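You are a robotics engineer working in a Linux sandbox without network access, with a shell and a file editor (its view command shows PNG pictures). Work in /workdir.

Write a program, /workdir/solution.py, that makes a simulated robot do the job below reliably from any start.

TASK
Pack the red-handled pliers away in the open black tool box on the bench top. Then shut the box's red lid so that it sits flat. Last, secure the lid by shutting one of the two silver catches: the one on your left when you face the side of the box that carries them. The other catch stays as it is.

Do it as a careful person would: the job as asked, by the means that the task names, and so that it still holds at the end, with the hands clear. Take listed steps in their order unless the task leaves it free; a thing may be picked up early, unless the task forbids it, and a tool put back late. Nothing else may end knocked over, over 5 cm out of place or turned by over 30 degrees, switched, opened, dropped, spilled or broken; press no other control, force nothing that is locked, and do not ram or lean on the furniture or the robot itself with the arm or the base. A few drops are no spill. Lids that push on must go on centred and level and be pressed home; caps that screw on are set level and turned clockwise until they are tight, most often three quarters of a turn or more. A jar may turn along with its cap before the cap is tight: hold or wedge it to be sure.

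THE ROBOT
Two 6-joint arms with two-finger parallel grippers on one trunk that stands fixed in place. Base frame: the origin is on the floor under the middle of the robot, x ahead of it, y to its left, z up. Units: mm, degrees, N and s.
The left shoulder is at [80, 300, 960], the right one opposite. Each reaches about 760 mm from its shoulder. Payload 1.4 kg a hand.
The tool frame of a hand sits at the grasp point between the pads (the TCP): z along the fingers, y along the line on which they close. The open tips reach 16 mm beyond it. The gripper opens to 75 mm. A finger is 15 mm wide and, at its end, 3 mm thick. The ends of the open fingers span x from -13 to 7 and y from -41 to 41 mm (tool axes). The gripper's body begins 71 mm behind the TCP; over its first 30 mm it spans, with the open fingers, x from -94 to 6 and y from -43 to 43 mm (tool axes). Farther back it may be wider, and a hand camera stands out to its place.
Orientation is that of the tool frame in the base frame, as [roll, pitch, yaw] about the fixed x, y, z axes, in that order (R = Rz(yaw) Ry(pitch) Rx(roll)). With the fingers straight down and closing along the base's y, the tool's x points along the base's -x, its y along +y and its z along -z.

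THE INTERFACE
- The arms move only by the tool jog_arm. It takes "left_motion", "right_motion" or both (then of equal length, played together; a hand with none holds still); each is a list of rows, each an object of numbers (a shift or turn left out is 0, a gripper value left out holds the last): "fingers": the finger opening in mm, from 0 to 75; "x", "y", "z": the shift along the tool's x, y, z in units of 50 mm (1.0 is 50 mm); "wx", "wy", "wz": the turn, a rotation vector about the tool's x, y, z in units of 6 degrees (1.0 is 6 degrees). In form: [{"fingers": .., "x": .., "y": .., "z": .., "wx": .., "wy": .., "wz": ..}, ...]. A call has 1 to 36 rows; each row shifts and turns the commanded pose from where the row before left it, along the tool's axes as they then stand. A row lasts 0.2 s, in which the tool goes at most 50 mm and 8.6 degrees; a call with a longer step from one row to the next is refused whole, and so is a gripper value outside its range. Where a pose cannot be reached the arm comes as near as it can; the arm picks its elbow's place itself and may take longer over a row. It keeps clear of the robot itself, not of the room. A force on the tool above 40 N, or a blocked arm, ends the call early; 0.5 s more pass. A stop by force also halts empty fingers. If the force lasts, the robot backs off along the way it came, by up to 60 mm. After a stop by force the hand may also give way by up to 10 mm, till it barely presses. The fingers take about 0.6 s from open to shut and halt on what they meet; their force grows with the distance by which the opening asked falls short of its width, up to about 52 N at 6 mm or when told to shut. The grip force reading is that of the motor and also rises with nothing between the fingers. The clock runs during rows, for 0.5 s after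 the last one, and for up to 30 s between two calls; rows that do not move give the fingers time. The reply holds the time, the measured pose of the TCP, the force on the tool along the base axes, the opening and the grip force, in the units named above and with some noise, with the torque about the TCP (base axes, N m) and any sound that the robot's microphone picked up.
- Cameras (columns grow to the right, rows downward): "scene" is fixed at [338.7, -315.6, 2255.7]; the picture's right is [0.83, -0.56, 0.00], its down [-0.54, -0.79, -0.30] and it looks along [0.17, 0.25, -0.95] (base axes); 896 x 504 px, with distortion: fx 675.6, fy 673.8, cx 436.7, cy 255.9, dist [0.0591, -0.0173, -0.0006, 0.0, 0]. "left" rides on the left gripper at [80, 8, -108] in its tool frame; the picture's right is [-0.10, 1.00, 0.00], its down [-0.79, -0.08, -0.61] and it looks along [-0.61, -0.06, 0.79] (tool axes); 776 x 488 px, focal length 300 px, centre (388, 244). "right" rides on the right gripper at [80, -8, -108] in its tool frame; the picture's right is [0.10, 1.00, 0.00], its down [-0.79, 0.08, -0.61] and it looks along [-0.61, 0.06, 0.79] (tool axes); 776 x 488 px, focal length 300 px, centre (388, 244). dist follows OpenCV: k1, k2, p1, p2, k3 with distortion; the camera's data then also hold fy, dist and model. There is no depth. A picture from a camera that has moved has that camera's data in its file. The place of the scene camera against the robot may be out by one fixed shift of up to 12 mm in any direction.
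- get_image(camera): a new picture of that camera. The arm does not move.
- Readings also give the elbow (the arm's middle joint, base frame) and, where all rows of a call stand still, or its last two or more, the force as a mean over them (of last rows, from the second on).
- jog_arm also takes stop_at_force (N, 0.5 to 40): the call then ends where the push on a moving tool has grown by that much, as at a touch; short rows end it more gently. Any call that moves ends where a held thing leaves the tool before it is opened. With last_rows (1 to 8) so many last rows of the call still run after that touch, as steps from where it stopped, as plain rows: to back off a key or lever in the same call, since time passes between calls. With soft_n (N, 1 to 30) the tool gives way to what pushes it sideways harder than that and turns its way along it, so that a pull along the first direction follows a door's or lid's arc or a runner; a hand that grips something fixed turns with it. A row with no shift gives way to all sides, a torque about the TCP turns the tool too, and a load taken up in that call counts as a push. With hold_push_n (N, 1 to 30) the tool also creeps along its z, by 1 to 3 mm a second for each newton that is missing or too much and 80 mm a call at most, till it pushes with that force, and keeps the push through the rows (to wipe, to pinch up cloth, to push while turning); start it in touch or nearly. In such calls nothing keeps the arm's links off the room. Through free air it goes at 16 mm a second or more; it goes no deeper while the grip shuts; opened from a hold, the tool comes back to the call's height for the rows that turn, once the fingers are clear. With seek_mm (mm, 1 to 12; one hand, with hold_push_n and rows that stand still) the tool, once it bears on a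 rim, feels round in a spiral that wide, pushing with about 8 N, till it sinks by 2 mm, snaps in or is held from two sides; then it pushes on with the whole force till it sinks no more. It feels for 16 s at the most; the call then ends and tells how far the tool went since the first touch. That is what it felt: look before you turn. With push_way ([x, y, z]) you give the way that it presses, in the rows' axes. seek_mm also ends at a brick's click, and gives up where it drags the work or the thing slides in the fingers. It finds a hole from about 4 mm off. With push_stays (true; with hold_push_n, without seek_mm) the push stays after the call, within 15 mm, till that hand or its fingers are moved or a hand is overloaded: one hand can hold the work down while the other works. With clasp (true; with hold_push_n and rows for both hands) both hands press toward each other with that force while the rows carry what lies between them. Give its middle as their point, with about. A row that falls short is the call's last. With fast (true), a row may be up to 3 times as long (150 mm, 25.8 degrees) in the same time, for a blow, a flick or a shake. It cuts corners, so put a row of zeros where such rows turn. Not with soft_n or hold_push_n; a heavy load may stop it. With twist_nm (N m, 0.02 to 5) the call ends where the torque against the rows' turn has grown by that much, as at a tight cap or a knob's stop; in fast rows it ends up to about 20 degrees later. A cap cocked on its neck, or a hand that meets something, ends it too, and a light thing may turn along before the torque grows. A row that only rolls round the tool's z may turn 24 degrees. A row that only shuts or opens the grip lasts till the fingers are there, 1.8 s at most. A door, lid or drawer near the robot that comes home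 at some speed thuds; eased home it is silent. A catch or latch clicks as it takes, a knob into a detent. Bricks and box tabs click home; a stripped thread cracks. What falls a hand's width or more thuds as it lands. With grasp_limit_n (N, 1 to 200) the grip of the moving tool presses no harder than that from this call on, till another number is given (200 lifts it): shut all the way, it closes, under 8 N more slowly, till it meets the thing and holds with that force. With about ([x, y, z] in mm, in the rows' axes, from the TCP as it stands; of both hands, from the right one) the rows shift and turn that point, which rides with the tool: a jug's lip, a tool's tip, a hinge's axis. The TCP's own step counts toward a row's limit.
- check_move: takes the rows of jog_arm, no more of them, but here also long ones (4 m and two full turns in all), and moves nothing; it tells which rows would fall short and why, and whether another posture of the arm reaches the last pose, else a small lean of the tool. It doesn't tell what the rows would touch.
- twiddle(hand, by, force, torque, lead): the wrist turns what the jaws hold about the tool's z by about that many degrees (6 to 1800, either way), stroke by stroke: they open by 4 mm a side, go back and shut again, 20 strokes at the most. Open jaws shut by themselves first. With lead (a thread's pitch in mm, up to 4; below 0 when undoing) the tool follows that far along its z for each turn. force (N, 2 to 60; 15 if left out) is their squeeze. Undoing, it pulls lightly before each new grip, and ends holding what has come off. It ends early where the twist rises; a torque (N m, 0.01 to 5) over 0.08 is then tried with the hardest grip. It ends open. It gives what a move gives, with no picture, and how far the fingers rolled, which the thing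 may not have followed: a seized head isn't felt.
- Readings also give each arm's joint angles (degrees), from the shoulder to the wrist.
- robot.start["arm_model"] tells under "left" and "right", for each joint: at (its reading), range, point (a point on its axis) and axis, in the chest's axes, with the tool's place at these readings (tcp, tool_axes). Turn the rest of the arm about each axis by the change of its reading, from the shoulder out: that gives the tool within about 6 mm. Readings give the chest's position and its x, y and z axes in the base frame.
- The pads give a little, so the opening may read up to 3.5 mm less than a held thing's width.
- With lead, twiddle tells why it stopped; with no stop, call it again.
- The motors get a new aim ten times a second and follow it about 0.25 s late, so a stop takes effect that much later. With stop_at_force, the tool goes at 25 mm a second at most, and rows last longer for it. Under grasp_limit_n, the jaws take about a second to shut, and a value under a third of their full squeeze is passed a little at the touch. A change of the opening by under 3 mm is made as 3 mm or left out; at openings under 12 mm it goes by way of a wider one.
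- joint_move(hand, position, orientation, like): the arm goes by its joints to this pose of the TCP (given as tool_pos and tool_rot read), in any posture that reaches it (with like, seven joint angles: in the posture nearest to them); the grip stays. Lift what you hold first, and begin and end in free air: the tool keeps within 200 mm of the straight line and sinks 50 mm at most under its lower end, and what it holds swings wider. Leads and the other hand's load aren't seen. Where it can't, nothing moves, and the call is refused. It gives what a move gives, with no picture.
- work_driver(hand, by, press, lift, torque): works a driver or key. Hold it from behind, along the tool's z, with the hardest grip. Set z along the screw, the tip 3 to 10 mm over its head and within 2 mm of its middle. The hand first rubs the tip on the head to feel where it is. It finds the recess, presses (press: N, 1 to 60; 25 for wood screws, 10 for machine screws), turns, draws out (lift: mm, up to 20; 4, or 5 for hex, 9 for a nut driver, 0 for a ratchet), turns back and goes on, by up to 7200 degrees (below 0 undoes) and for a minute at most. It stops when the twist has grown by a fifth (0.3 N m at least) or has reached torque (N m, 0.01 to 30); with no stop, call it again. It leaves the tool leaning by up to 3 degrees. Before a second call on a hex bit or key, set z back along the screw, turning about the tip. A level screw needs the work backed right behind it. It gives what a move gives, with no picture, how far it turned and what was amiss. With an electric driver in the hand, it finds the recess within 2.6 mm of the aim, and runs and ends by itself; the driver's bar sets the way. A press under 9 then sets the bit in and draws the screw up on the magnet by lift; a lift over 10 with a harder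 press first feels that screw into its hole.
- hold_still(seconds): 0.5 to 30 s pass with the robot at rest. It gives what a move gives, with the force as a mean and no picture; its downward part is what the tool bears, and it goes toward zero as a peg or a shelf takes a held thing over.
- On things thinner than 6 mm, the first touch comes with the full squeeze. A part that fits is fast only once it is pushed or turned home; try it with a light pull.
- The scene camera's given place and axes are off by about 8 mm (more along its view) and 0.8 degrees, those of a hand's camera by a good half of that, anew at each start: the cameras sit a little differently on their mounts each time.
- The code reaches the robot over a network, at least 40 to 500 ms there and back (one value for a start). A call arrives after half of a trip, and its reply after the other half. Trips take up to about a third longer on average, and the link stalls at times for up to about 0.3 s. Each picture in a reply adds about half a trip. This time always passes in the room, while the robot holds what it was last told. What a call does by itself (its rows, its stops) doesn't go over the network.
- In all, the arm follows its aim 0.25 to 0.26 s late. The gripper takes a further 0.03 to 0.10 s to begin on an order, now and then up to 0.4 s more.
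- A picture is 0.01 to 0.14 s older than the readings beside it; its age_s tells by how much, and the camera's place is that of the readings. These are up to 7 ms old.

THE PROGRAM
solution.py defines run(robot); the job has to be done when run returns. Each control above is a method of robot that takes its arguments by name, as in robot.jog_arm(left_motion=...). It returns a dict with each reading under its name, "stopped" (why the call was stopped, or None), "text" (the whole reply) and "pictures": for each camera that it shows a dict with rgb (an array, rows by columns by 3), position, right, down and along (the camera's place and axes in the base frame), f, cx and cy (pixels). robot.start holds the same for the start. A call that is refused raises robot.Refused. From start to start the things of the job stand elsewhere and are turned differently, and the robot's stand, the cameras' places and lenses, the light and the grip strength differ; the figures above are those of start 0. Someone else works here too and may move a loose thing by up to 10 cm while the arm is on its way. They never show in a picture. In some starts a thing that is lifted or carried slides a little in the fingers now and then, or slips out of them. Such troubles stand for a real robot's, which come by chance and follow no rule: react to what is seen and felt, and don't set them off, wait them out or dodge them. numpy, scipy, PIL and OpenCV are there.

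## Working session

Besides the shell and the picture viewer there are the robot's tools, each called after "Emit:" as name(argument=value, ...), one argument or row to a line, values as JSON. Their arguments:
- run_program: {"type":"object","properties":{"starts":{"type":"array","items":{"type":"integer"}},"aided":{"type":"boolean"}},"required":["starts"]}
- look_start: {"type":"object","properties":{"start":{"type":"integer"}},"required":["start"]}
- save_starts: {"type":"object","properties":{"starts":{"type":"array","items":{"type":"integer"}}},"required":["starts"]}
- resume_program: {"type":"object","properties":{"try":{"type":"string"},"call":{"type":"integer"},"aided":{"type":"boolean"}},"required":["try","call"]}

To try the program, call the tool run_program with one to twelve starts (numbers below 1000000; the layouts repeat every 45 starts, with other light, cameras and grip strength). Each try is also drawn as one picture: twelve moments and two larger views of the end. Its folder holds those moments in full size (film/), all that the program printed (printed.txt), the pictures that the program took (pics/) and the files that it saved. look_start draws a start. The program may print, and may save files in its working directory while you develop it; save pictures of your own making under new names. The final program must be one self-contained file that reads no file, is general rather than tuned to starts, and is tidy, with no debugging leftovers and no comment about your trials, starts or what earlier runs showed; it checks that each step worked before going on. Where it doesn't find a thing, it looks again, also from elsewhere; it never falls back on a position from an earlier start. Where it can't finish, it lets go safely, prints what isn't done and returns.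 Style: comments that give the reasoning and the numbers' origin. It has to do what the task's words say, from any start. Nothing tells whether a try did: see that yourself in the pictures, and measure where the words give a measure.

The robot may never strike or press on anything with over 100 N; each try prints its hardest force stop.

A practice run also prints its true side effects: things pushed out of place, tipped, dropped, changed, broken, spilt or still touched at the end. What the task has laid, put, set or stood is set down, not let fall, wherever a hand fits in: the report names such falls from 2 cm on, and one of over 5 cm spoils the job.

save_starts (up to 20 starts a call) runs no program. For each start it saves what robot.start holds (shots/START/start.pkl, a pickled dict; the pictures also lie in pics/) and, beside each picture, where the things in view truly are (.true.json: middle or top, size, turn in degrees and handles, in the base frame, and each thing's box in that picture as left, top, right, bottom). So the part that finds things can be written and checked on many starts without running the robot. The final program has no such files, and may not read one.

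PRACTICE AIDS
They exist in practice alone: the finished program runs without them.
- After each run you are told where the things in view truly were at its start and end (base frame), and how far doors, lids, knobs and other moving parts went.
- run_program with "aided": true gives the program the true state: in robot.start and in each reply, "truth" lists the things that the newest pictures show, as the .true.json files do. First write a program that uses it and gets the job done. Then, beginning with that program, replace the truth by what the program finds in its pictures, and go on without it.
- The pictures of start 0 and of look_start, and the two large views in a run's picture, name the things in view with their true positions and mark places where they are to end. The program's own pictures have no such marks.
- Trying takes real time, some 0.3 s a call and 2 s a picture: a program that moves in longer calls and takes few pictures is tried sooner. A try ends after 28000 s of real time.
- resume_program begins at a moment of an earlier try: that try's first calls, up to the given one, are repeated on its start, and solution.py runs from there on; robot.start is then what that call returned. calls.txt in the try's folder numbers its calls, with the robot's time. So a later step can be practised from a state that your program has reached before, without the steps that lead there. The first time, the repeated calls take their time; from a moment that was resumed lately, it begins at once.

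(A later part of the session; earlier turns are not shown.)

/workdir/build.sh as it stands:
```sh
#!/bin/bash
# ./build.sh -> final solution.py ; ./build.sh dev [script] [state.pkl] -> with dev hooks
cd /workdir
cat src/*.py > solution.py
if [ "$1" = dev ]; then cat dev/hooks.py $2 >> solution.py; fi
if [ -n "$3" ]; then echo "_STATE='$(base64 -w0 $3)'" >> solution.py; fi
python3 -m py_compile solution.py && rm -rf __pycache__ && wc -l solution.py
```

```bash
cd /workdir && ./build.sh dev && time python3 dev/sim.py 7 2>&1 | tail -5; cat pl.sh sh2.sh show.sh; ls runs | tail -3
```

```text
1780 solution.py
7 dry ok 16.5
#!/bin/bash
# pl.sh run : the pliers part of a log
f=/workdir/runs/$1/dbg.txt; a=$(grep -n -m1 " pliers " $f | cut -d: -f1); n=$(grep -n -m1 "== take_lid" $f | cut -d: -f1)
sed -n "${a:-1},${n:-\$}p" $f | grep -v "KEPT\|settle 0x" | sed -e 's/dq \[[^]]*\]//' -e 's/array//g' -e 's/np.float64//' -e 's/  */ /g' -e 's/, (\[[^]]*\]))/)/' -e 's/tcp-in-box //' -e 's/ x lid=105.0 catch=90.0//' -e 's/\.0\([],) ]\)/\1/g' | cut -c1-${2:-130}
#!/bin/bash
# sh2.sh run from-pattern lines [width]
f=/workdir/runs/$1/dbg.txt; a=$(grep -n -m1 "$2" $f | cut -d: -f1)
tail -n +${a:-1} $f | grep -v "KEPT\|settle 0x" | head -n $3 | sed -e 's/dq \[[^]]*\]//' -e 's/array//g' -e 's/np.float64//' -e 's/  */ /g' -e 's/, (\[[^]]*\]))/)/' -e 's/tcp-in-box //' -e 's/\.0\([],) ]\)/\1/g' | cut -c1-${4:-135}
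#!/bin/bash
# show.sh run from-pattern [width]
f=/workdir/runs/$1/dbg.txt; n=$(grep -n -m1 "$2" $f | cut -d: -f1)
tail -n +${n:-1} $f | sed -e 's/, None, None//g' -e "s/('ight catch[^)]*),*//" -e 's/dq \[[^]]*\]//' -e 's/array//g' -e 's/  */ /g' -e 's/\.0\([],)]\)/\1/g' -e 's/tcp-in-box //' | cut -c1-${3:-150}
034_start8
034_start9
035_start1
real	0m16.858s
user	0m16.980s
sys	0m0.064s
```

Emit:
run_program(
  starts=[1,7,8,12,16,5,10,13,14,15],
  aided=true,
)

```text
start 1: the program ran to its end; ended at 274 s after 121 calls; force stops 0; side effects: none; picture: runs/036_start1/film.png
truly, at the start (base frame, mm): pliers middle [684.0, -76.0, 868.0], turned 1.0 degrees; tool box top [708.0, 163.0, 863.0], turned 2.0 degrees; tool box lid middle [701.0, 338.0, 1078.0], turned to 105.0 degrees (shut 0.0, open 105.0); tool box left catch middle [602.0, 15.0, 939.0], turned to 90.0 degrees (shut 0.0, open 90.0); oily hose clamp middle [630.0, -376.0, 866.0], turned 0.0 degrees; oily hose clamp middle [630.0, -506.0, 866.0], turned 0.0 degrees; rubber mallet middle [600.0, 550.0, 889.0], turned -80.0 degrees; tool box middle [708.0, 163.0, 921.0], turned 2.0 degrees
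truly, at the end (base frame, mm): tool box lid middle [708.0, 159.0, 1026.0], turned to -0.0 degrees (shut 0.0, open 105.0); tool box left catch middle [601.0, 38.0, 986.0], turned to 0.0 degrees (shut 0.0, open 90.0); oily hose clamp middle [630.0, -376.0, 866.0], turned 0.0 degrees; rubber mallet middle [600.0, 550.0, 889.0], turned -80.0 degrees; oily hose clamp middle [630.0, -506.0, 866.0], turned 0.0 degrees; greasy bearing middle [550.0, -650.0, 866.0], turned 0.0 degrees
truly, parts that move: tool box lid turns from 0 (shut) to 105 (open) degrees: 105 at the start, -0 to 105 on the way, -0 at the end; tool box left catch turns from 0 (shut) to 90 (open) degrees: 90 at the start, -0 to 90 on the way, 0 at the end; tool box right catch turns from 0 (shut) to 90 (open) degrees: 90 at the start, 90 to 90 on the way, 90 at the end; ultrasonic bath timer knob turns from 0 (shut) to 270 (open) degrees: 0 at the start, 0 to 0 on the way, 0 at the end

start 7: the program ran to its end; ended at 311 s after 131 calls; force stops 0; side effects: none; picture: runs/036_start7/film.png
truly, at the start (base frame, mm): pliers middle [759.0, -294.0, 868.0], turned 150.0 degrees; tool box top [717.0, 66.0, 863.0], turned -9.0 degrees; tool box lid middle [746.0, 239.0, 1078.0], turned to 105.0 degrees (shut 0.0, open 105.0); tool box left catch middle [583.0, -57.0, 939.0], turned to 90.0 degrees (shut 0.0, open 90.0); rubber mallet middle [600.0, 400.0, 889.0], turned -80.0 degrees; oily hose clamp middle [630.0, -526.0, 866.0], turned 0.0 degrees; tool box middle [717.0, 66.0, 921.0], turned -9.0 degrees; oily hose clamp middle [630.0, -656.0, 866.0], turned 0.0 degrees
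truly, at the end (base frame, mm): tool box lid middle [716.0, 62.0, 1026.0], turned to -0.0 degrees (shut 0.0, open 105.0); tool box left catch middle [587.0, -35.0, 986.0], turned to 0.0 degrees (shut 0.0, open 90.0); rubber mallet middle [600.0, 400.0, 889.0], turned -80.0 degrees; oily hose clamp middle [630.0, -526.0, 866.0], turned 0.0 degrees
truly, parts that move: tool box lid turns from 0 (shut) to 105 (open) degrees: 105 at the start, -0 to 105 on the way, -0 at the end; tool box left catch turns from 0 (shut) to 90 (open) degrees: 90 at the start, -0 to 90 on the way, 0 at the end; tool box right catch turns from 0 (shut) to 90 (open) degrees: 90 at the start, 90 to 90 on the way, 90 at the end; vice screw bar turns from 0 (shut) to 200 (open) degrees: -0 at the start, -0 to -0 on the way, -0 at the end; ultrasonic bath timer knob turns from 0 (shut) to 270 (open) degrees: 0 at the start, 0 to 0 on the way, 0 at the end

start 8: the program ran to its end; ended at 294 s after 129 calls; force stops 0; side effects: none; picture: runs/036_start8/film.png
truly, at the start (base frame, mm): pliers middle [748.0, -181.0, 868.0], turned -82.0 degrees; tool box top [697.0, 152.0, 863.0], turned 1.0 degrees; tool box lid middle [693.0, 327.0, 1078.0], turned to 105.0 degrees (shut 0.0, open 105.0); tool box left catch middle [589.0, 6.0, 939.0], turned to 90.0 degrees (shut 0.0, open 90.0); oily hose clamp middle [680.0, -426.0, 866.0], turned 0.0 degrees; rubber mallet middle [650.0, 500.0, 889.0], turned -80.0 degrees; oily hose clamp middle [680.0, -556.0, 866.0], turned 0.0 degrees; tool box middle [697.0, 152.0, 921.0], turned 1.0 degrees; greasy bearing middle [600.0, -700.0, 866.0], turned 0.0 degrees
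truly, at the end (base frame, mm): tool box lid middle [697.0, 146.0, 1026.0], turned to -0.0 degrees (shut 0.0, open 105.0); tool box left catch middle [589.0, 27.0, 986.0], turned to 0.0 degrees (shut 0.0, open 90.0); rubber mallet middle [650.0, 500.0, 889.0], turned -80.0 degrees; oily hose clamp middle [680.0, -426.0, 866.0], turned 0.0 degrees
truly, parts that move: tool box lid turns from 0 (shut) to 105 (open) degrees: 105 at the start, -0 to 105 on the way, -0 at the end; tool box left catch turns from 0 (shut) to 90 (open) degrees: 90 at the start, -0 to 90 on the way, 0 at the end; tool box right catch turns from 0 (shut) to 90 (open) degrees: 90 at the start, 90 to 90 on the way, 90 at the end; ultrasonic bath timer knob turns from 0 (shut) to 270 (open) degrees: 0 at the start, 0 to 0 on the way, 0 at the end; ultrasonic bath power button slides from 0 (shut) to 2 (open) mm: -0 at the start, -0 to -0 on the way, -0 at the end

start 12: the program ran to its end; ended at 278 s after 111 calls; force stops 0; side effects: none; picture: runs/036_start12/film.png
truly, at the start (base frame, mm): pliers middle [640.0, -130.0, 868.0], turned -17.0 degrees; tool box top [684.0, 144.0, 863.0], turned 0.0 degrees; tool box lid middle [683.0, 319.0, 1078.0], turned to 105.0 degrees (shut 0.0, open 105.0); tool box left catch middle [573.0, 0.0, 939.0], turned to 90.0 degrees (shut 0.0, open 90.0); oily hose clamp middle [630.0, -426.0, 866.0], turned 0.0 degrees; rubber mallet middle [600.0, 500.0, 889.0], turned -80.0 degrees; oily hose clamp middle [630.0, -556.0, 866.0], turned 0.0 degrees; tool box middle [684.0, 144.0, 921.0], turned 0.0 degrees; greasy bearing middle [550.0, -700.0, 866.0], turned 0.0 degrees
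truly, at the end (base frame, mm): tool box lid middle [684.0, 139.0, 1026.0], turned to -0.0 degrees (shut 0.0, open 105.0); tool box left catch middle [573.0, 22.0, 986.0], turned to 0.0 degrees (shut 0.0, open 90.0); rubber mallet middle [600.0, 500.0, 889.0], turned -80.0 degrees; oily hose clamp middle [630.0, -426.0, 866.0], turned 0.0 degrees; oily hose clamp middle [630.0, -556.0, 866.0], turned 0.0 degrees
truly, parts that move: tool box lid turns from 0 (shut) to 105 (open) degrees: 105 at the start, -0 to 105 on the way, -0 at the end; tool box left catch turns from 0 (shut) to 90 (open) degrees: 90 at the start, -0 to 90 on the way, 0 at the end; tool box right catch turns from 0 (shut) to 90 (open) degrees: 90 at the start, 90 to 90 on the way, 90 at the end

start 16: the program ran to its end; ended at 262 s after 108 calls; force stops 0; side effects: none; picture: runs/036_start16/film.png
truly, at the start (base frame, mm): pliers middle [578.0, -380.0, 868.0], turned -1.0 degrees; tool box top [675.0, -14.0, 863.0], turned -26.0 degrees; tool box lid middle [753.0, 143.0, 1078.0], turned to 105.0 degrees (shut 0.0, open 105.0); tool box left catch middle [511.0, -92.0, 939.0], turned to 90.0 degrees (shut 0.0, open 90.0); rubber mallet middle [600.0, 450.0, 889.0], turned -80.0 degrees; greasy bearing middle [550.0, -750.0, 866.0], turned 0.0 degrees; oily hose clamp middle [630.0, -606.0, 866.0], turned 0.0 degrees; oily hose clamp middle [630.0, -476.0, 866.0], turned 0.0 degrees; greasy bearing middle [550.0, -810.0, 866.0], turned 0.0 degrees; steel angle bracket middle [810.0, 360.0, 885.0], turned -70.0 degrees; tool box middle [675.0, -14.0, 921.0], turned -26.0 degrees
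truly, at the end (base frame, mm): tool box lid middle [674.0, -18.0, 1026.0], turned to -0.0 degrees (shut 0.0, open 105.0); tool box left catch middle [522.0, -72.0, 986.0], turned to 0.0 degrees (shut 0.0, open 90.0); rubber mallet middle [600.0, 450.0, 889.0], turned -80.0 degrees; oily hose clamp middle [630.0, -476.0, 866.0], turned 0.0 degrees
truly, parts that move: tool box lid turns from 0 (shut) to 105 (open) degrees: 105 at the start, -0 to 105 on the way, -0 at the end; tool box left catch turns from 0 (shut) to 90 (open) degrees: 90 at the start, -0 to 90 on the way, 0 at the end; tool box right catch turns from 0 (shut) to 90 (open) degrees: 90 at the start, 90 to 90 on the way, 90 at the end; spray bottle trigger turns from 0 (shut) to 20 (open) degrees: -0 at the start, -0 to -0 on the way, -0 at the end

start 5: the program ran to its end; ended at 290 s after 120 calls; force stops 0; side effects: none; picture: runs/036_start5/film.png
truly, at the start (base frame, mm): pliers middle [605.0, -219.0, 868.0], turned 60.0 degrees; tool box top [676.0, 58.0, 863.0], turned -18.0 degrees; tool box lid middle [731.0, 225.0, 1078.0], turned to 105.0 degrees (shut 0.0, open 105.0); tool box left catch middle [525.0, -43.0, 939.0], turned to 90.0 degrees (shut 0.0, open 90.0); oily hose clamp middle [630.0, -376.0, 866.0], turned 0.0 degrees; oily hose clamp middle [630.0, -506.0, 866.0], turned 0.0 degrees; rubber mallet middle [600.0, 550.0, 889.0], turned -80.0 degrees; greasy bearing middle [550.0, -650.0, 866.0], turned 0.0 degrees; tool box right catch middle [737.0, -113.0, 939.0], turned to 90.0 degrees (shut 0.0, open 90.0); greasy bearing middle [550.0, -710.0, 866.0], turned 0.0 degrees; tool box middle [676.0, 58.0, 921.0], turned -18.0 degrees
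truly, at the end (base frame, mm): tool box lid middle [675.0, 54.0, 1026.0], turned to -0.0 degrees (shut 0.0, open 105.0); tool box left catch middle [532.0, -21.0, 986.0], turned to 0.0 degrees (shut 0.0, open 90.0); rubber mallet middle [600.0, 550.0, 889.0], turned -80.0 degrees; oily hose clamp middle [630.0, -376.0, 866.0], turned 0.0 degrees; oily hose clamp middle [630.0, -506.0, 866.0], turned 0.0 degrees; greasy bearing middle [550.0, -650.0, 866.0], turned 0.0 degrees
truly, parts that move: tool box lid turns from 0 (shut) to 105 (open) degrees: 105 at the start, -0 to 105 on the way, -0 at the end; tool box left catch turns from 0 (shut) to 90 (open) degrees: 90 at the start, -0 to 90 on the way, 0 at the end; tool box right catch turns from 0 (shut) to 90 (open) degrees: 90 at the start, 90 to 90 on the way, 90 at the end; ultrasonic bath timer knob turns from 0 (shut) to 270 (open) degrees: 0 at the start, 0 to 0 on the way, 0 at the end; ultrasonic bath power button slides from 0 (shut) to 2 (open) mm: -0 at the start, -0 to -0 on the way, -0 at the end

start 10: the program ran to its end; ended at 375 s after 141 calls; force stops 0; side effects: none; picture: runs/036_start10/film.png
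truly, at the start (base frame, mm): pliers middle [708.0, -305.0, 868.0], turned -65.0 degrees; tool box top [710.0, 127.0, 863.0], turned 0.0 degrees; tool box lid middle [710.0, 302.0, 1078.0], turned to 105.0 degrees (shut 0.0, open 105.0); tool box left catch middle [598.0, -16.0, 939.0], turned to 90.0 degrees (shut 0.0, open 90.0); oily hose clamp middle [680.0, -476.0, 866.0], turned 0.0 degrees; rubber mallet middle [650.0, 450.0, 889.0], turned -80.0 degrees; oily hose clamp middle [680.0, -606.0, 866.0], turned 0.0 degrees; tool box middle [710.0, 127.0, 921.0], turned 0.0 degrees
truly, at the end (base frame, mm): tool box lid middle [710.0, 123.0, 1026.0], turned to -0.0 degrees (shut 0.0, open 105.0); tool box left catch middle [598.0, 7.0, 986.0], turned to 0.0 degrees (shut 0.0, open 90.0); rubber mallet middle [650.0, 450.0, 889.0], turned -80.0 degrees
truly, parts that move: tool box lid turns from 0 (shut) to 105 (open) degrees: 105 at the start, -0 to 105 on the way, -0 at the end; tool box left catch turns from 0 (shut) to 90 (open) degrees: 90 at the start, -0 to 90 on the way, 0 at the end; vice jaw slides from 0 (shut) to 80 (open) mm: -0 at the start, -0 to -0 on the way, -0 at the end; tool box right catch turns from 0 (shut) to 90 (open) degrees: 90 at the start, 90 to 90 on the way, 90 at the end; ultrasonic bath timer knob turns from 0 (shut) to 270 (open) degrees: 0 at the start, 0 to 0 on the way, 0 at the end; spray bottle trigger turns from 0 (shut) to 20 (open) degrees: -0 at the start, -0 to -0 on the way, -0 at the end; ultrasonic bath power button slides from 0 (shut) to 2 (open) mm: -0 at the start, -0 to -0 on the way, -0 at the end

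start 13: the program ran to its end; ended at 326 s after 149 calls; force stops 0; side effects: none; picture: runs/036_start13/film.png
truly, at the start (base frame, mm): pliers middle [660.0, -186.0, 868.0], turned -150.0 degrees; tool box top [652.0, 187.0, 863.0], turned -2.0 degrees; tool box lid middle [657.0, 362.0, 1078.0], turned to 105.0 degrees (shut 0.0, open 105.0); tool box left catch middle [536.0, 47.0, 939.0], turned to 90.0 degrees (shut 0.0, open 90.0); oily hose clamp middle [630.0, -376.0, 866.0], turned 0.0 degrees; oily hose clamp middle [630.0, -506.0, 866.0], turned 0.0 degrees; rubber mallet middle [600.0, 550.0, 889.0], turned -80.0 degrees; tool box middle [652.0, 187.0, 921.0], turned -2.0 degrees
truly, at the end (base frame, mm): tool box lid middle [652.0, 183.0, 1026.0], turned to -0.0 degrees (shut 0.0, open 105.0); tool box left catch middle [537.0, 70.0, 986.0], turned to 0.0 degrees (shut 0.0, open 90.0); oily hose clamp middle [630.0, -376.0, 866.0], turned 0.0 degrees; rubber mallet middle [600.0, 550.0, 889.0], turned -80.0 degrees; oily hose clamp middle [630.0, -506.0, 866.0], turned 0.0 degrees; tool box middle [652.0, 187.0, 921.0], turned -2.0 degrees; greasy bearing middle [550.0, -650.0, 866.0], turned 0.0 degrees
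truly, parts that move: tool box lid turns from 0 (shut) to 105 (open) degrees: 105 at the start, -0 to 105 on the way, -0 at the end; tool box left catch turns from 0 (shut) to 90 (open) degrees: 90 at the start, -0 to 90 on the way, 0 at the end; tool box right catch turns from 0 (shut) to 90 (open) degrees: 90 at the start, 90 to 90 on the way, 90 at the end; ultrasonic bath timer knob turns from 0 (shut) to 270 (open) degrees: 0 at the start, 0 to 0 on the way, 0 at the end; ultrasonic bath power button slides from 0 (shut) to 2 (open) mm: -0 at the start, -0 to -0 on the way, -0 at the end
trouble: the catch did not click home

start 14: the program ran to its end; ended at 283 s after 118 calls; force stops 0; side effects: none; picture: runs/036_start14/film.png
truly, at the start (base frame, mm): pliers middle [585.0, -245.0, 868.0], turned -61.0 degrees; tool box top [723.0, 64.0, 863.0], turned 2.0 degrees; tool box lid middle [717.0, 239.0, 1078.0], turned to 105.0 degrees (shut 0.0, open 105.0); tool box left catch middle [616.0, -82.0, 939.0], turned to 90.0 degrees (shut 0.0, open 90.0); rubber mallet middle [650.0, 500.0, 889.0], turned -80.0 degrees; oily hose clamp middle [680.0, -426.0, 866.0], turned 0.0 degrees; oily hose clamp middle [680.0, -556.0, 866.0], turned 0.0 degrees; tool box middle [723.0, 64.0, 921.0], turned 2.0 degrees
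truly, at the end (base frame, mm): tool box lid middle [723.0, 60.0, 1026.0], turned to -0.0 degrees (shut 0.0, open 105.0); tool box left catch middle [615.0, -61.0, 986.0], turned to 0.0 degrees (shut 0.0, open 90.0); rubber mallet middle [650.0, 500.0, 889.0], turned -80.0 degrees
truly, parts that move: tool box lid turns from 0 (shut) to 105 (open) degrees: 105 at the start, -0 to 105 on the way, -0 at the end; tool box left catch turns from 0 (shut) to 90 (open) degrees: 90 at the start, -0 to 90 on the way, 0 at the end; tool box right catch turns from 0 (shut) to 90 (open) degrees: 90 at the start, 90 to 90 on the way, 90 at the end; ultrasonic bath timer knob turns from 0 (shut) to 270 (open) degrees: 0 at the start, 0 to 0 on the way, 0 at the end

start 15: the program ran to its end; ended at 294 s after 117 calls; force stops 0; side effects: none; picture: runs/036_start15/film.png
truly, at the start (base frame, mm): pliers middle [670.0, -211.0, 868.0], turned -120.0 degrees; tool box top [710.0, -2.0, 863.0], turned 0.0 degrees; tool box lid middle [710.0, 173.0, 1078.0], turned to 105.0 degrees (shut 0.0, open 105.0); tool box left catch middle [598.0, -145.0, 939.0], turned to 90.0 degrees (shut 0.0, open 90.0); rubber mallet middle [650.0, 450.0, 889.0], turned -80.0 degrees; oily hose clamp middle [680.0, -476.0, 866.0], turned 0.0 degrees; oily hose clamp middle [680.0, -606.0, 866.0], turned 0.0 degrees; tool box middle [710.0, -2.0, 921.0], turned 0.0 degrees
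truly, at the end (base frame, mm): tool box lid middle [710.0, -6.0, 1026.0], turned to -0.0 degrees (shut 0.0, open 105.0); tool box left catch middle [598.0, -122.0, 986.0], turned to 0.0 degrees (shut 0.0, open 90.0); rubber mallet middle [650.0, 450.0, 889.0], turned -80.0 degrees
truly, parts that move: tool box lid turns from 0 (shut) to 105 (open) degrees: 105 at the start, -0 to 105 on the way, -0 at the end; tool box left catch turns from 0 (shut) to 90 (open) degrees: 90 at the start, -0 to 90 on the way, 0 at the end; tool box right catch turns from 0 (shut) to 90 (open) degrees: 90 at the start, 90 to 90 on the way, 90 at the end
```

```bash
cd /workdir && for r in runs/036_*; do echo "== $r"; grep -h "TROUBLE\|STOP/TEXT\|fix_aim" $r/dbg.txt | cut -c1-200; grep -h " pliers " $r/dbg.txt | tail -1 | cut -c1-170;  grep -h "^==" $r/dbg.txt | awk '{printf "%s ", $2}'; echo; done
```

```text
== runs/036_start1
   #85 ['left'] STOP/TEXT None ['heard: thud']
   #111 ['left', 'right'] STOP/TEXT stopped in row 8 (right hand): the arm was blocked; the commanded pose is now the measured one ['heard: click']
   #118 fix_aim right True
   #120 fix_aim left True
 #70 pliers True (68, 92) tries 16 [746.3 145.7 163.6] 0 [([745.0, 158.0, 872.0], 163.0)]
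nudge pick_up hand_over lay_down take_lid lower_lid shut_catch hold_box raise_catch press_catch 
== runs/036_start10
   #103 ['left'] STOP/TEXT None ['heard: thud']
   #131 ['left', 'right'] STOP/TEXT stopped in row 8 (right hand): the arm was blocked; the commanded pose is now the measured one ['heard: click']
   #138 fix_aim right True
   #140 fix_aim left True
 #88 pliers True (72, 92) tries 16 [745.2 105.9 158.7] 1 [([745.0, 120.0, 872.0], 161.0)]
nudge nudge pick_up hand_over lay_down take_lid lower_lid shut_catch hold_box raise_catch press_catch 
== runs/036_start12
   #80 ['left'] STOP/TEXT None ['heard: thud']
   #103 ['left', 'right'] STOP/TEXT None ['heard: click']
 #63 pliers True (64, 90) tries 16 [625.  162.2  13.9] 0 [([629.0, 156.0, 872.0], 13.0)]
pick_up hand_over lay_down take_lid lower_lid shut_catch hold_box raise_catch press_catch 
== runs/036_start13
   #81 ['left'] STOP/TEXT None ['heard: thud']
   #107 ['left', 'right'] STOP/TEXT stopped in row 3 (left hand): the held thing left the tool; the commanded pose is now the measured one []
TROUBLE g the catch did not click home
   #113 fix_aim right True
   #115 fix_aim left True
   #138 ['left', 'right'] STOP/TEXT None ['heard: click']
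   #143 ['left'] STOP/TEXT stopped in row 5 (left hand): the held thing left the tool; the commanded pose is now the measured one []
   #146 fix_aim right True
   #148 fix_aim left True
 #66 pliers True (75, 92) tries 8 [682.3 195.6  17.6] 0 [([680.0, 194.0, 872.0], 18.0)]
pick_up hand_over lay_down take_lid lower_lid shut_catch hold_box raise_catch press_catch shut_catch hold_box raise_catch press_catch 
== runs/036_start14
   #2 ['left'] STOP/TEXT None ['the left forearm leant on something, up to 5 N']
   #81 ['left'] STOP/TEXT None ['heard: thud']
   #107 ['left', 'right'] STOP/TEXT None ['heard: click']
   #110 ['right'] STOP/TEXT stopped in row 5 (left hand): the held thing left the tool; the commanded pose is now the measured one []
   #115 fix_aim right True
   #117 fix_aim left True
 #66 pliers True (58, 92) tries 16 [724.1  71.3 340. ] 0 [([727.0, 57.0, 872.0], -22.0)]
pick_up hand_over lay_down take_lid lower_lid shut_catch hold_box raise_catch press_catch 
== runs/036_start15
   #33 ['right'] STOP/TEXT stopped in row 11 (right hand): the held thing left the tool; the commanded pose is now the measured one []
   #35 fix_aim right True
   #63 fix_aim left True
   #79 ['left'] STOP/TEXT None ['heard: thud']
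   #106 ['left', 'right'] STOP/TEXT None ['heard: click']
   #111 ['left'] STOP/TEXT stopped in row 5 (left hand): the held thing left the tool; the commanded pose is now the measured one []
   #114 fix_aim right True
   #116 fix_aim left True
 #61 pliers True (59, 92) tries 16 [762.    4.  160.3] 0 [([768.0, 26.0, 872.0], 162.0)]
pick_up pick_up lay_down take_lid lower_lid shut_catch hold_box raise_catch press_catch 
== runs/036_start16
   #74 ['left'] STOP/TEXT None ['heard: thud']
   #97 ['left', 'right'] STOP/TEXT None ['heard: click']
   #102 ['left'] STOP/TEXT stopped in row 6 (left hand): the held thing left the tool; the commanded pose is now the measured one []
   #105 fix_aim right True
   #107 fix_aim left True
 #59 pliers True (68, 92) tries 16 [702.4  31.9 360.3] 0 [([708.0, 15.0, 872.0], -1.0)]
pick_up lay_down take_lid lower_lid shut_catch hold_box raise_catch press_catch 
== runs/036_start5
   #88 ['left'] STOP/TEXT None ['heard: thud']
   #112 ['left', 'right'] STOP/TEXT None ['heard: click']
 #72 pliers True (66, 92) tries 16 [671.7  41.6 316.2] 0 [([678.0, 42.0, 872.0], -43.0)]
pick_up pick_up hand_over lay_down take_lid lower_lid shut_catch hold_box raise_catch press_catch 
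== runs/036_start7
   #95 ['left'] STOP/TEXT None ['heard: thud']
   #122 ['left', 'right'] STOP/TEXT None ['heard: click']
 #80 pliers True (70, 92) tries 16 [721.8  44.1 326. ] 0 [([717.0, 33.0, 872.0], -35.0)]
nudge pick_up hand_over lay_down take_lid lower_lid shut_catch hold_box raise_catch press_catch 
== runs/036_start8
   #92 ['left'] STOP/TEXT None ['heard: thud']
   #118 ['left', 'right'] STOP/TEXT None ['heard: click']
   #123 ['left'] STOP/TEXT stopped in row 5 (left hand): the held thing left the tool; the commanded pose is now the measured one []
   #126 fix_aim right True
   #128 fix_aim left True
 #72 pliers True (66, 92) tries 16 [712.4 143.3 345.1] 0 [([717.0, 145.0, 872.0], -13.0)]
nudge pick_up hand_over lay_down take_lid lower_lid shut_catch hold_box raise_catch press_catch 
```

```bash
cd /workdir && ./sh2.sh 036_start13 "== shut_catch\|== hold_box" 90 170
```

```text
== shut_catch #86
== hold_box #86
 #87 grip left (50,) {} -> 50.2 0.1
 #88 t=209 l to [ 523.3 318.3 1052.7] err [-1.8 -0.8 0.7] F [2.9, 0.7, 0.9] w 50.2 
 #89 look left True (52, 87) tries 1 box [656.5 179.9 -2.7] moved [0.1 0.2 0.4] [ 1.5 0.4 -0.5 -0.9 2.1 0.4]
 #90 t=211 l to [ 537.9 293.3 1032.7] err [ 0.9 0.8 -3.4] F [4, 3, 0.9] w 50.2 
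 #91 settle 1x err [-0. -0.5 -2.3]
 #92 t=215 l to [ 542.2 286.3 1027. ] err [-3.6 0.7 0.8] F [1.1, 4.1, 5.4] w 50.5 ('push', [-0, -2, -4])
 #93 truth pliers@[680, 194, 872]/18.0/1 x lid=-0 catch=90 ol box@[652, 187, 921]/-2.0/0
== raise_catch #93 [71.3 74.4 60.8 82.6 90. ]
 #94 grip right (0,) {} -> 0 35.5
 #95 t=221 r to [512.3 -32.3 929.1] err [-0.1 -0.7 0.4] F [-3.8, -1.2, 0.5] w 0 
 #96 look right True (74, 79) tries 1 box [655.9 177. -2.9] moved [ 1.5 3.2 -1.2] [-0.8 0.6 -0.4 1.9 0.9 -1.9]
 #97 t=224 r to [532.2 19.1 913. ] err [-0.2 -3.6 -0.8] F [-5.4, -3.7, 0.9] w 0 
 #98 t=228 r to [535.2 40.9 994.6] err [-0.6 -2.2 -1.3] F [-4.8, -3, 1] w 0 
 #99 t=229 r to [534.5 27. 993.6] err [-0.3 0.2 -6.1] F [6.4, 2.7, -2.1] w 0 
 #100 truth x lid=-0 catch=3.8 ol box@[652, 187, 921]/-2.0/0
== press_catch #100 [71.3 74.4 60.8 82.6 90. ]
 #101 t=231 r to [ 534.4 23.8 1010.5] err [-0.6 0. -7.1] F [1.5, 0.5, -4.1] w 0 
 #102 t=233 r to [ 535. 36.8 1011.4] err [-3.5 -0.1 -3. ] F [-6.8, -3.9, -0.4] w 0 ('push', [0, 1, 0])
 #103 t=235 r to [ 534.3 23.6 1012.9] err [-0.4 0.1 -6. ] F [1.8, 0.2, -0.1] w 0 
 #104 t=237 r to [ 535. 36.6 1013.8] err [-3.8 -0.2 -3.6] F [-6.1, -4.1, 0.1] w 0 ('push', [0, 1, 0])
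 #105 t=239 r to [ 531.2 36.4 1010.2] err [-1. 1.2 0.1] F [-2.1, -6.4, 0.9] w 0 ('push', [0, 5, 0])
 #106 squeeze ('left', 12) ('right', 10, ([-116.3, -129.3, 151. ]))
 #107 ['left', 'right'] STOP/TEXT stopped in row 3 (left hand): the held thing left the tool; the commanded pose is now the measured one []
 #107 squeeze ('left', 18) ('right', 16, ([-116.2, -130.4, 151.2]))
 #108 truth x lid=-0 catch=3.4 ol box@[652, 187, 921]/-2.0/0
TROUBLE g the catch did not click home
 #109 t=245 r to [ 530.3 37. 1010.5] err [ 0.3 -0.3 -0.1] F [0, -0.8, -0.1] w 0 
 #110 t=248 r to [ 521.4 -12.2 1011.7] err [-0.2 2.5 -5.2] F [4, 2, -1.4] w 0 
 #111 t=249 l to [ 541.1 282.3 1029.6] err [-0.1 0. -0.1] F [0.1, -0.1, -0.1] w 49.6 
 #112 t=251 l to [ 519.9 317.8 1057.7] err [-2.5 -2.1 -1.1] F [-6, -4.8, -3.1] w 49.6 
 #113 fix_aim right True
 #114 t=256 r to [ 270. -340. 1010.] err [-0.2 0. 0.2] F [3.2, 0.4, 2.5] w 0 
 #115 fix_aim left True
 #116 t=262 l to [ 270. 340. 1010.] err [-1.5 -0.5 0.4] F [2.4, -0.4, 0.6] w 49.6 
 #117 look scene True (162, 189) tries 1 box [656.6 177.8 -2.7] moved [-1.6 2. 0. ] 
== shut_catch #117
== hold_box #117
 #118 grip left (50,) {} -> 49.6 0.0
 #119 t=268 l to [ 523.3 315.8 1052.8] err [-1.9 0.4 1.4] F [-5, -2.2, -3.1] w 49.6 
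 #120 look left True (51, 88) tries 1 box [656.6 177.3 -2.6] moved [ 0.1 1.2 -0.2] [ 1.7 0.4 -0.5 -0.9 2.2 0.4]
 #121 t=270 l to [ 537.9 290.6 1032.8] err [ 0.5 0.6 -1.6] F [3.5, 2.6, 1.2] w 49.6 
 #122 t=272 l to [ 542.1 283.6 1027. ] err [-3. 2.9 0.7] F [3.4, 6.1, 6.3] w 49.9 ('push', [-0, -2, -4])
 #123 truth x lid=-0 catch=3.6 ol box@[652, 187, 921]/-2.0/0
== raise_catch #123 [70.4 74.6 60.1 81.8 90.9]
 #124 grip right (0,) {} -> 0 36.1
 #125 t=278 r to [511.7 -34.7 928.9] err [-0.3 -0.5 1.7] F [-3.6, -1.1, 1.2] w 0 
 #126 look right True (74, 80) tries 1 box [656.6 177.2 -2.6] moved [ 0.1 0.1 -0.1] [-0.8 0.6 -0.5 1.9 0.9 -2. ]
 #127 t=281 r to [533.6 18.7 912.9] err [-0.6 -1. 2.6] F [-4.1, -2.7, 0.4] w 0 
 #128 t=285 r to [536.5 40.6 994.5] err [-1. -1.3 1.3] F [-5.7, -3.8, 1] w 0 
 #129 t=286 r to [535.8 26.6 993.5] err [-0.1 0.3 -4.6] F [5.7, 2, -1.4] w 0 
 #130 truth x lid=-0 catch=3.6 ol box@[652, 187, 921]/-2.0/0
== press_catch #130 [70.4 74.6 60.1 81.8 90.9]
 #131 t=288 r to [ 535.7 23.5 1010.3] err [ 0.1 0.4 -7.4] F [0.9, -0.4, -2.7] w 0 
 #132 t=290 r to [ 536.3 36.4 1011.2] err [-2.9 0.6 -3.1] F [-3.7, -3.1, -1.3] w 0 ('push', [0, 1, 0])
 #133 t=292 r to [ 535.7 23.3 1012.8] err [ 0.4 -0.1 -6.2] F [5.4, 1.3, -1.6] w 0 
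 #134 t=294 r to [ 536.3 36.2 1013.7] err [-3. 0.3 -2.4] F [-5.3, -4.3, -1.2] w 0 ('push', [0, 1, 0])
 #135 t=296 r to [ 533.3 36.6 1011.3] err [-0.6 1.3 0.2] F [1.3, -5.1, 0.1] w 0 ('push', [0, 5, 0])
 #136 squeeze ('left', 12) ('right', 10, ([-115.3, -128.9, 152.3]))
 #137 squeeze ('left', 18) ('right', 16, ([-115.3, -128.6, 152.5]))
 #138 ['left', 'right'] STOP/TEXT None ['heard: click']
 #138 squeeze ('left', 30) ('right', 29, ([-115.5, -125.9, 153.3]))
 #139 truth x lid=-0 catch=-0 ol box@[652, 187, 921]/-2.0/0
 #140 truth x lid=-0 catch=-0 ol box@[652, 187, 921]/-2.0/0
 #141 t=308 r to [ 532.4 41.1 1012.3] err [ 0.8 -1. 0.1] F [-0.7, -1.7, -0.7] w 0 
 #142 t=310 r to [ 522.9 -8. 1012.3] err [-0.2 0. -3.6] F [9.2, 2.8, -3] w 0 
 #143 ['left'] STOP/TEXT stopped in row 5 (left hand): the held thing left the tool; the commanded pose is now the measured one []
 #143 t=312 l to [ 540. 282.3 1028.1] err [0.2 0.8 0.9] F [0.3, -0.1, 0] w 49.9 
 #144 t=313 l to [ 540.2 283.1 1029. ] err [ 0.1 0.1 -0. ] F [0.2, 1, 0.8] w 49.6 
 #145 t=316 l to [ 519.3 317.5 1056.9] err [-0.7 -0.4 -0.3] F [-5.6, -3.4, -2.4] w 49.6 
 #146 fix_aim right True
 #147 t=321 r to [ 270. -340. 1010.] err [-1.1 0.8 -0.4] F [0.7, 1.2, -1.2] w 0 
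 #148 fix_aim left True
 #149 t=326 l to [ 270. 340. 1010.] err [-1.2 -0.1 0.2] F [2.4, 1.3, 2.5] w 49.6 
```

```bash
cd /workdir && head -12 runs/036_start14/dbg.txt | cut -c1-220; ls runs/036_start14 runs/036_start14/film | head -60; head -8 runs/036_start14/calls.txt | cut -c1-300; grep -l "leant" runs/*/dbg.txt | head
```

```text
 #1 look scene True (152, 181, array([-1.7,  0.5, -0.9,  0.6,  0.3, -2.3,  0. ])) tries 7 box [731.3  78.5   2.1] tcp-in-box moved [-733.6  -52.3    0. ] 
   #2 ['left'] STOP/TEXT None ['the left forearm leant on something, up to 5 N']
   #2 t=4 l to [378.  299.9 994.9] err [-4.8  1.3 -4.2] dq [-0.2  0.4  0.7  0.6  0.  -0. ] F [0.4, 0.1, -3.1] w 75.0 
   #3 t=7 r to [ 374.4 -300.3  994.8] err [-1.3  0.1 -2.1] dq [0.  0.4 0.1 0.3 0.  0. ] F [0.6, -0.6, -1.2] w 75.0 
 #4 look scene True (159, 189, array([-0. , -0.1, -0.2,  0.4,  0.6, -0.6,  0. ])) tries 1 box [734.7  77.3   1.9] tcp-in-box moved [-3.3 -0.1  0. ] 
   #5 t=9 r to [ 270. -340. 1010.] err [ 1.9  0.2 -1. ] dq [ 0.1  0.2  0.1 -0.5 -0.1  0.1] F [3.3, 0.9, 1.2] w 75.0 
   #6 grip left (75.0,) {} -> 75.0 0.1
   #7 t=14 l to [ 453.7  225.4 1164.6] err [2.3 1.3 0.3] dq [-0.1  0.1 -0.  -0.5  0.2 -0.1] F [-1.2, 0.3, -1.5] w 75.0 
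 #8 look left True (123, 138, array([ 0.1, -1. ,  1.1, -2. , -0.3,  1.6,  0. ])) tries 1 box [726.1  74.5   2.5] tcp-in-box moved [  7.   13.7 -10.8] [ 0.2  0.4  0.4  1.8  2.3 -4.9]
   #9 t=18 l to [ 452.5  214.1 1196.1] err [ 1.2 -0.2 -1.7] dq [ 0.   0.4 -0.1  0.1 -0.2 -0.2] F [2.0, -0.1, 1.0] w 75.0 
 #10 look left True (118, 121, array([-0.6,  0.4, -0.1, -0.4, -0.2,  0.3,  0. ])) tries 1 box [723.4  73.8   2.5] tcp-in-box moved [3.1 1.3 0.5] [ 0.2  0.3  0.3  1.7  2.4 -5. ]
   #11 t=24 l to [ 509.8  378.6 1141.7] err [-0.7 -0.9  1.6] dq [ 0.1 -0.1 -0.3  0.3  0.   0.2] F [-2.9, -2.6, -2.7] w 75.0 
runs/036_start14:
calls.txt
dbg.txt
film
film.png
pics
printed.txt
solution.py
state_30.pkl
state_40.pkl
state_54.pkl
state_69.pkl
v001_scene.jpg
v004_scene.jpg
v008_left.jpg
v010_left.jpg
v012_left.jpg
v016_right.jpg
v018_right.jpg
v020_right.jpg
v022_right.jpg
v024_right.jpg
v026_right.jpg
v028_pliers.jpg
v028_scene.jpg
v030_pliers.jpg
v030_right.jpg
v033_pliers.jpg
v033_right.jpg
v040_snap_scene.jpg
v044_load.jpg
v045_snap_scene.jpg
v054_snap_scene.jpg
v056_left.jpg
v064_snap_scene.jpg
v066_left.jpg
v066_pliers.jpg
v068_left.jpg
v069_lid.jpg
v072_left.jpg
v077_snap_scene.jpg
v083_snap_scene.jpg
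v085_left.jpg
v086_lid.jpg
v089_left.jpg
v092_snap_scene.jpg
v095_right.jpg
v099_snap_scene.jpg
v108_snap_scene.jpg
v109_snap_scene.jpg

runs/036_start14/film:
00_0s.png
01_14s.png
02_35s.png
03_68s.png
04_90s.png
05_112s.png
06_127s.png
07_156s.png
1 0.1 s get_image
2 4.4 s jog_arm
3 6.6 s jog_arm
4 6.7 s get_image
5 9.1 s jog_arm
6 10.4 s jog_arm
7 14.1 s jog_arm
8 14.2 s get_image
runs/030_start14/dbg.txt
runs/034_start16/dbg.txt
runs/034_start28/dbg.txt
runs/036_start14/dbg.txt
```

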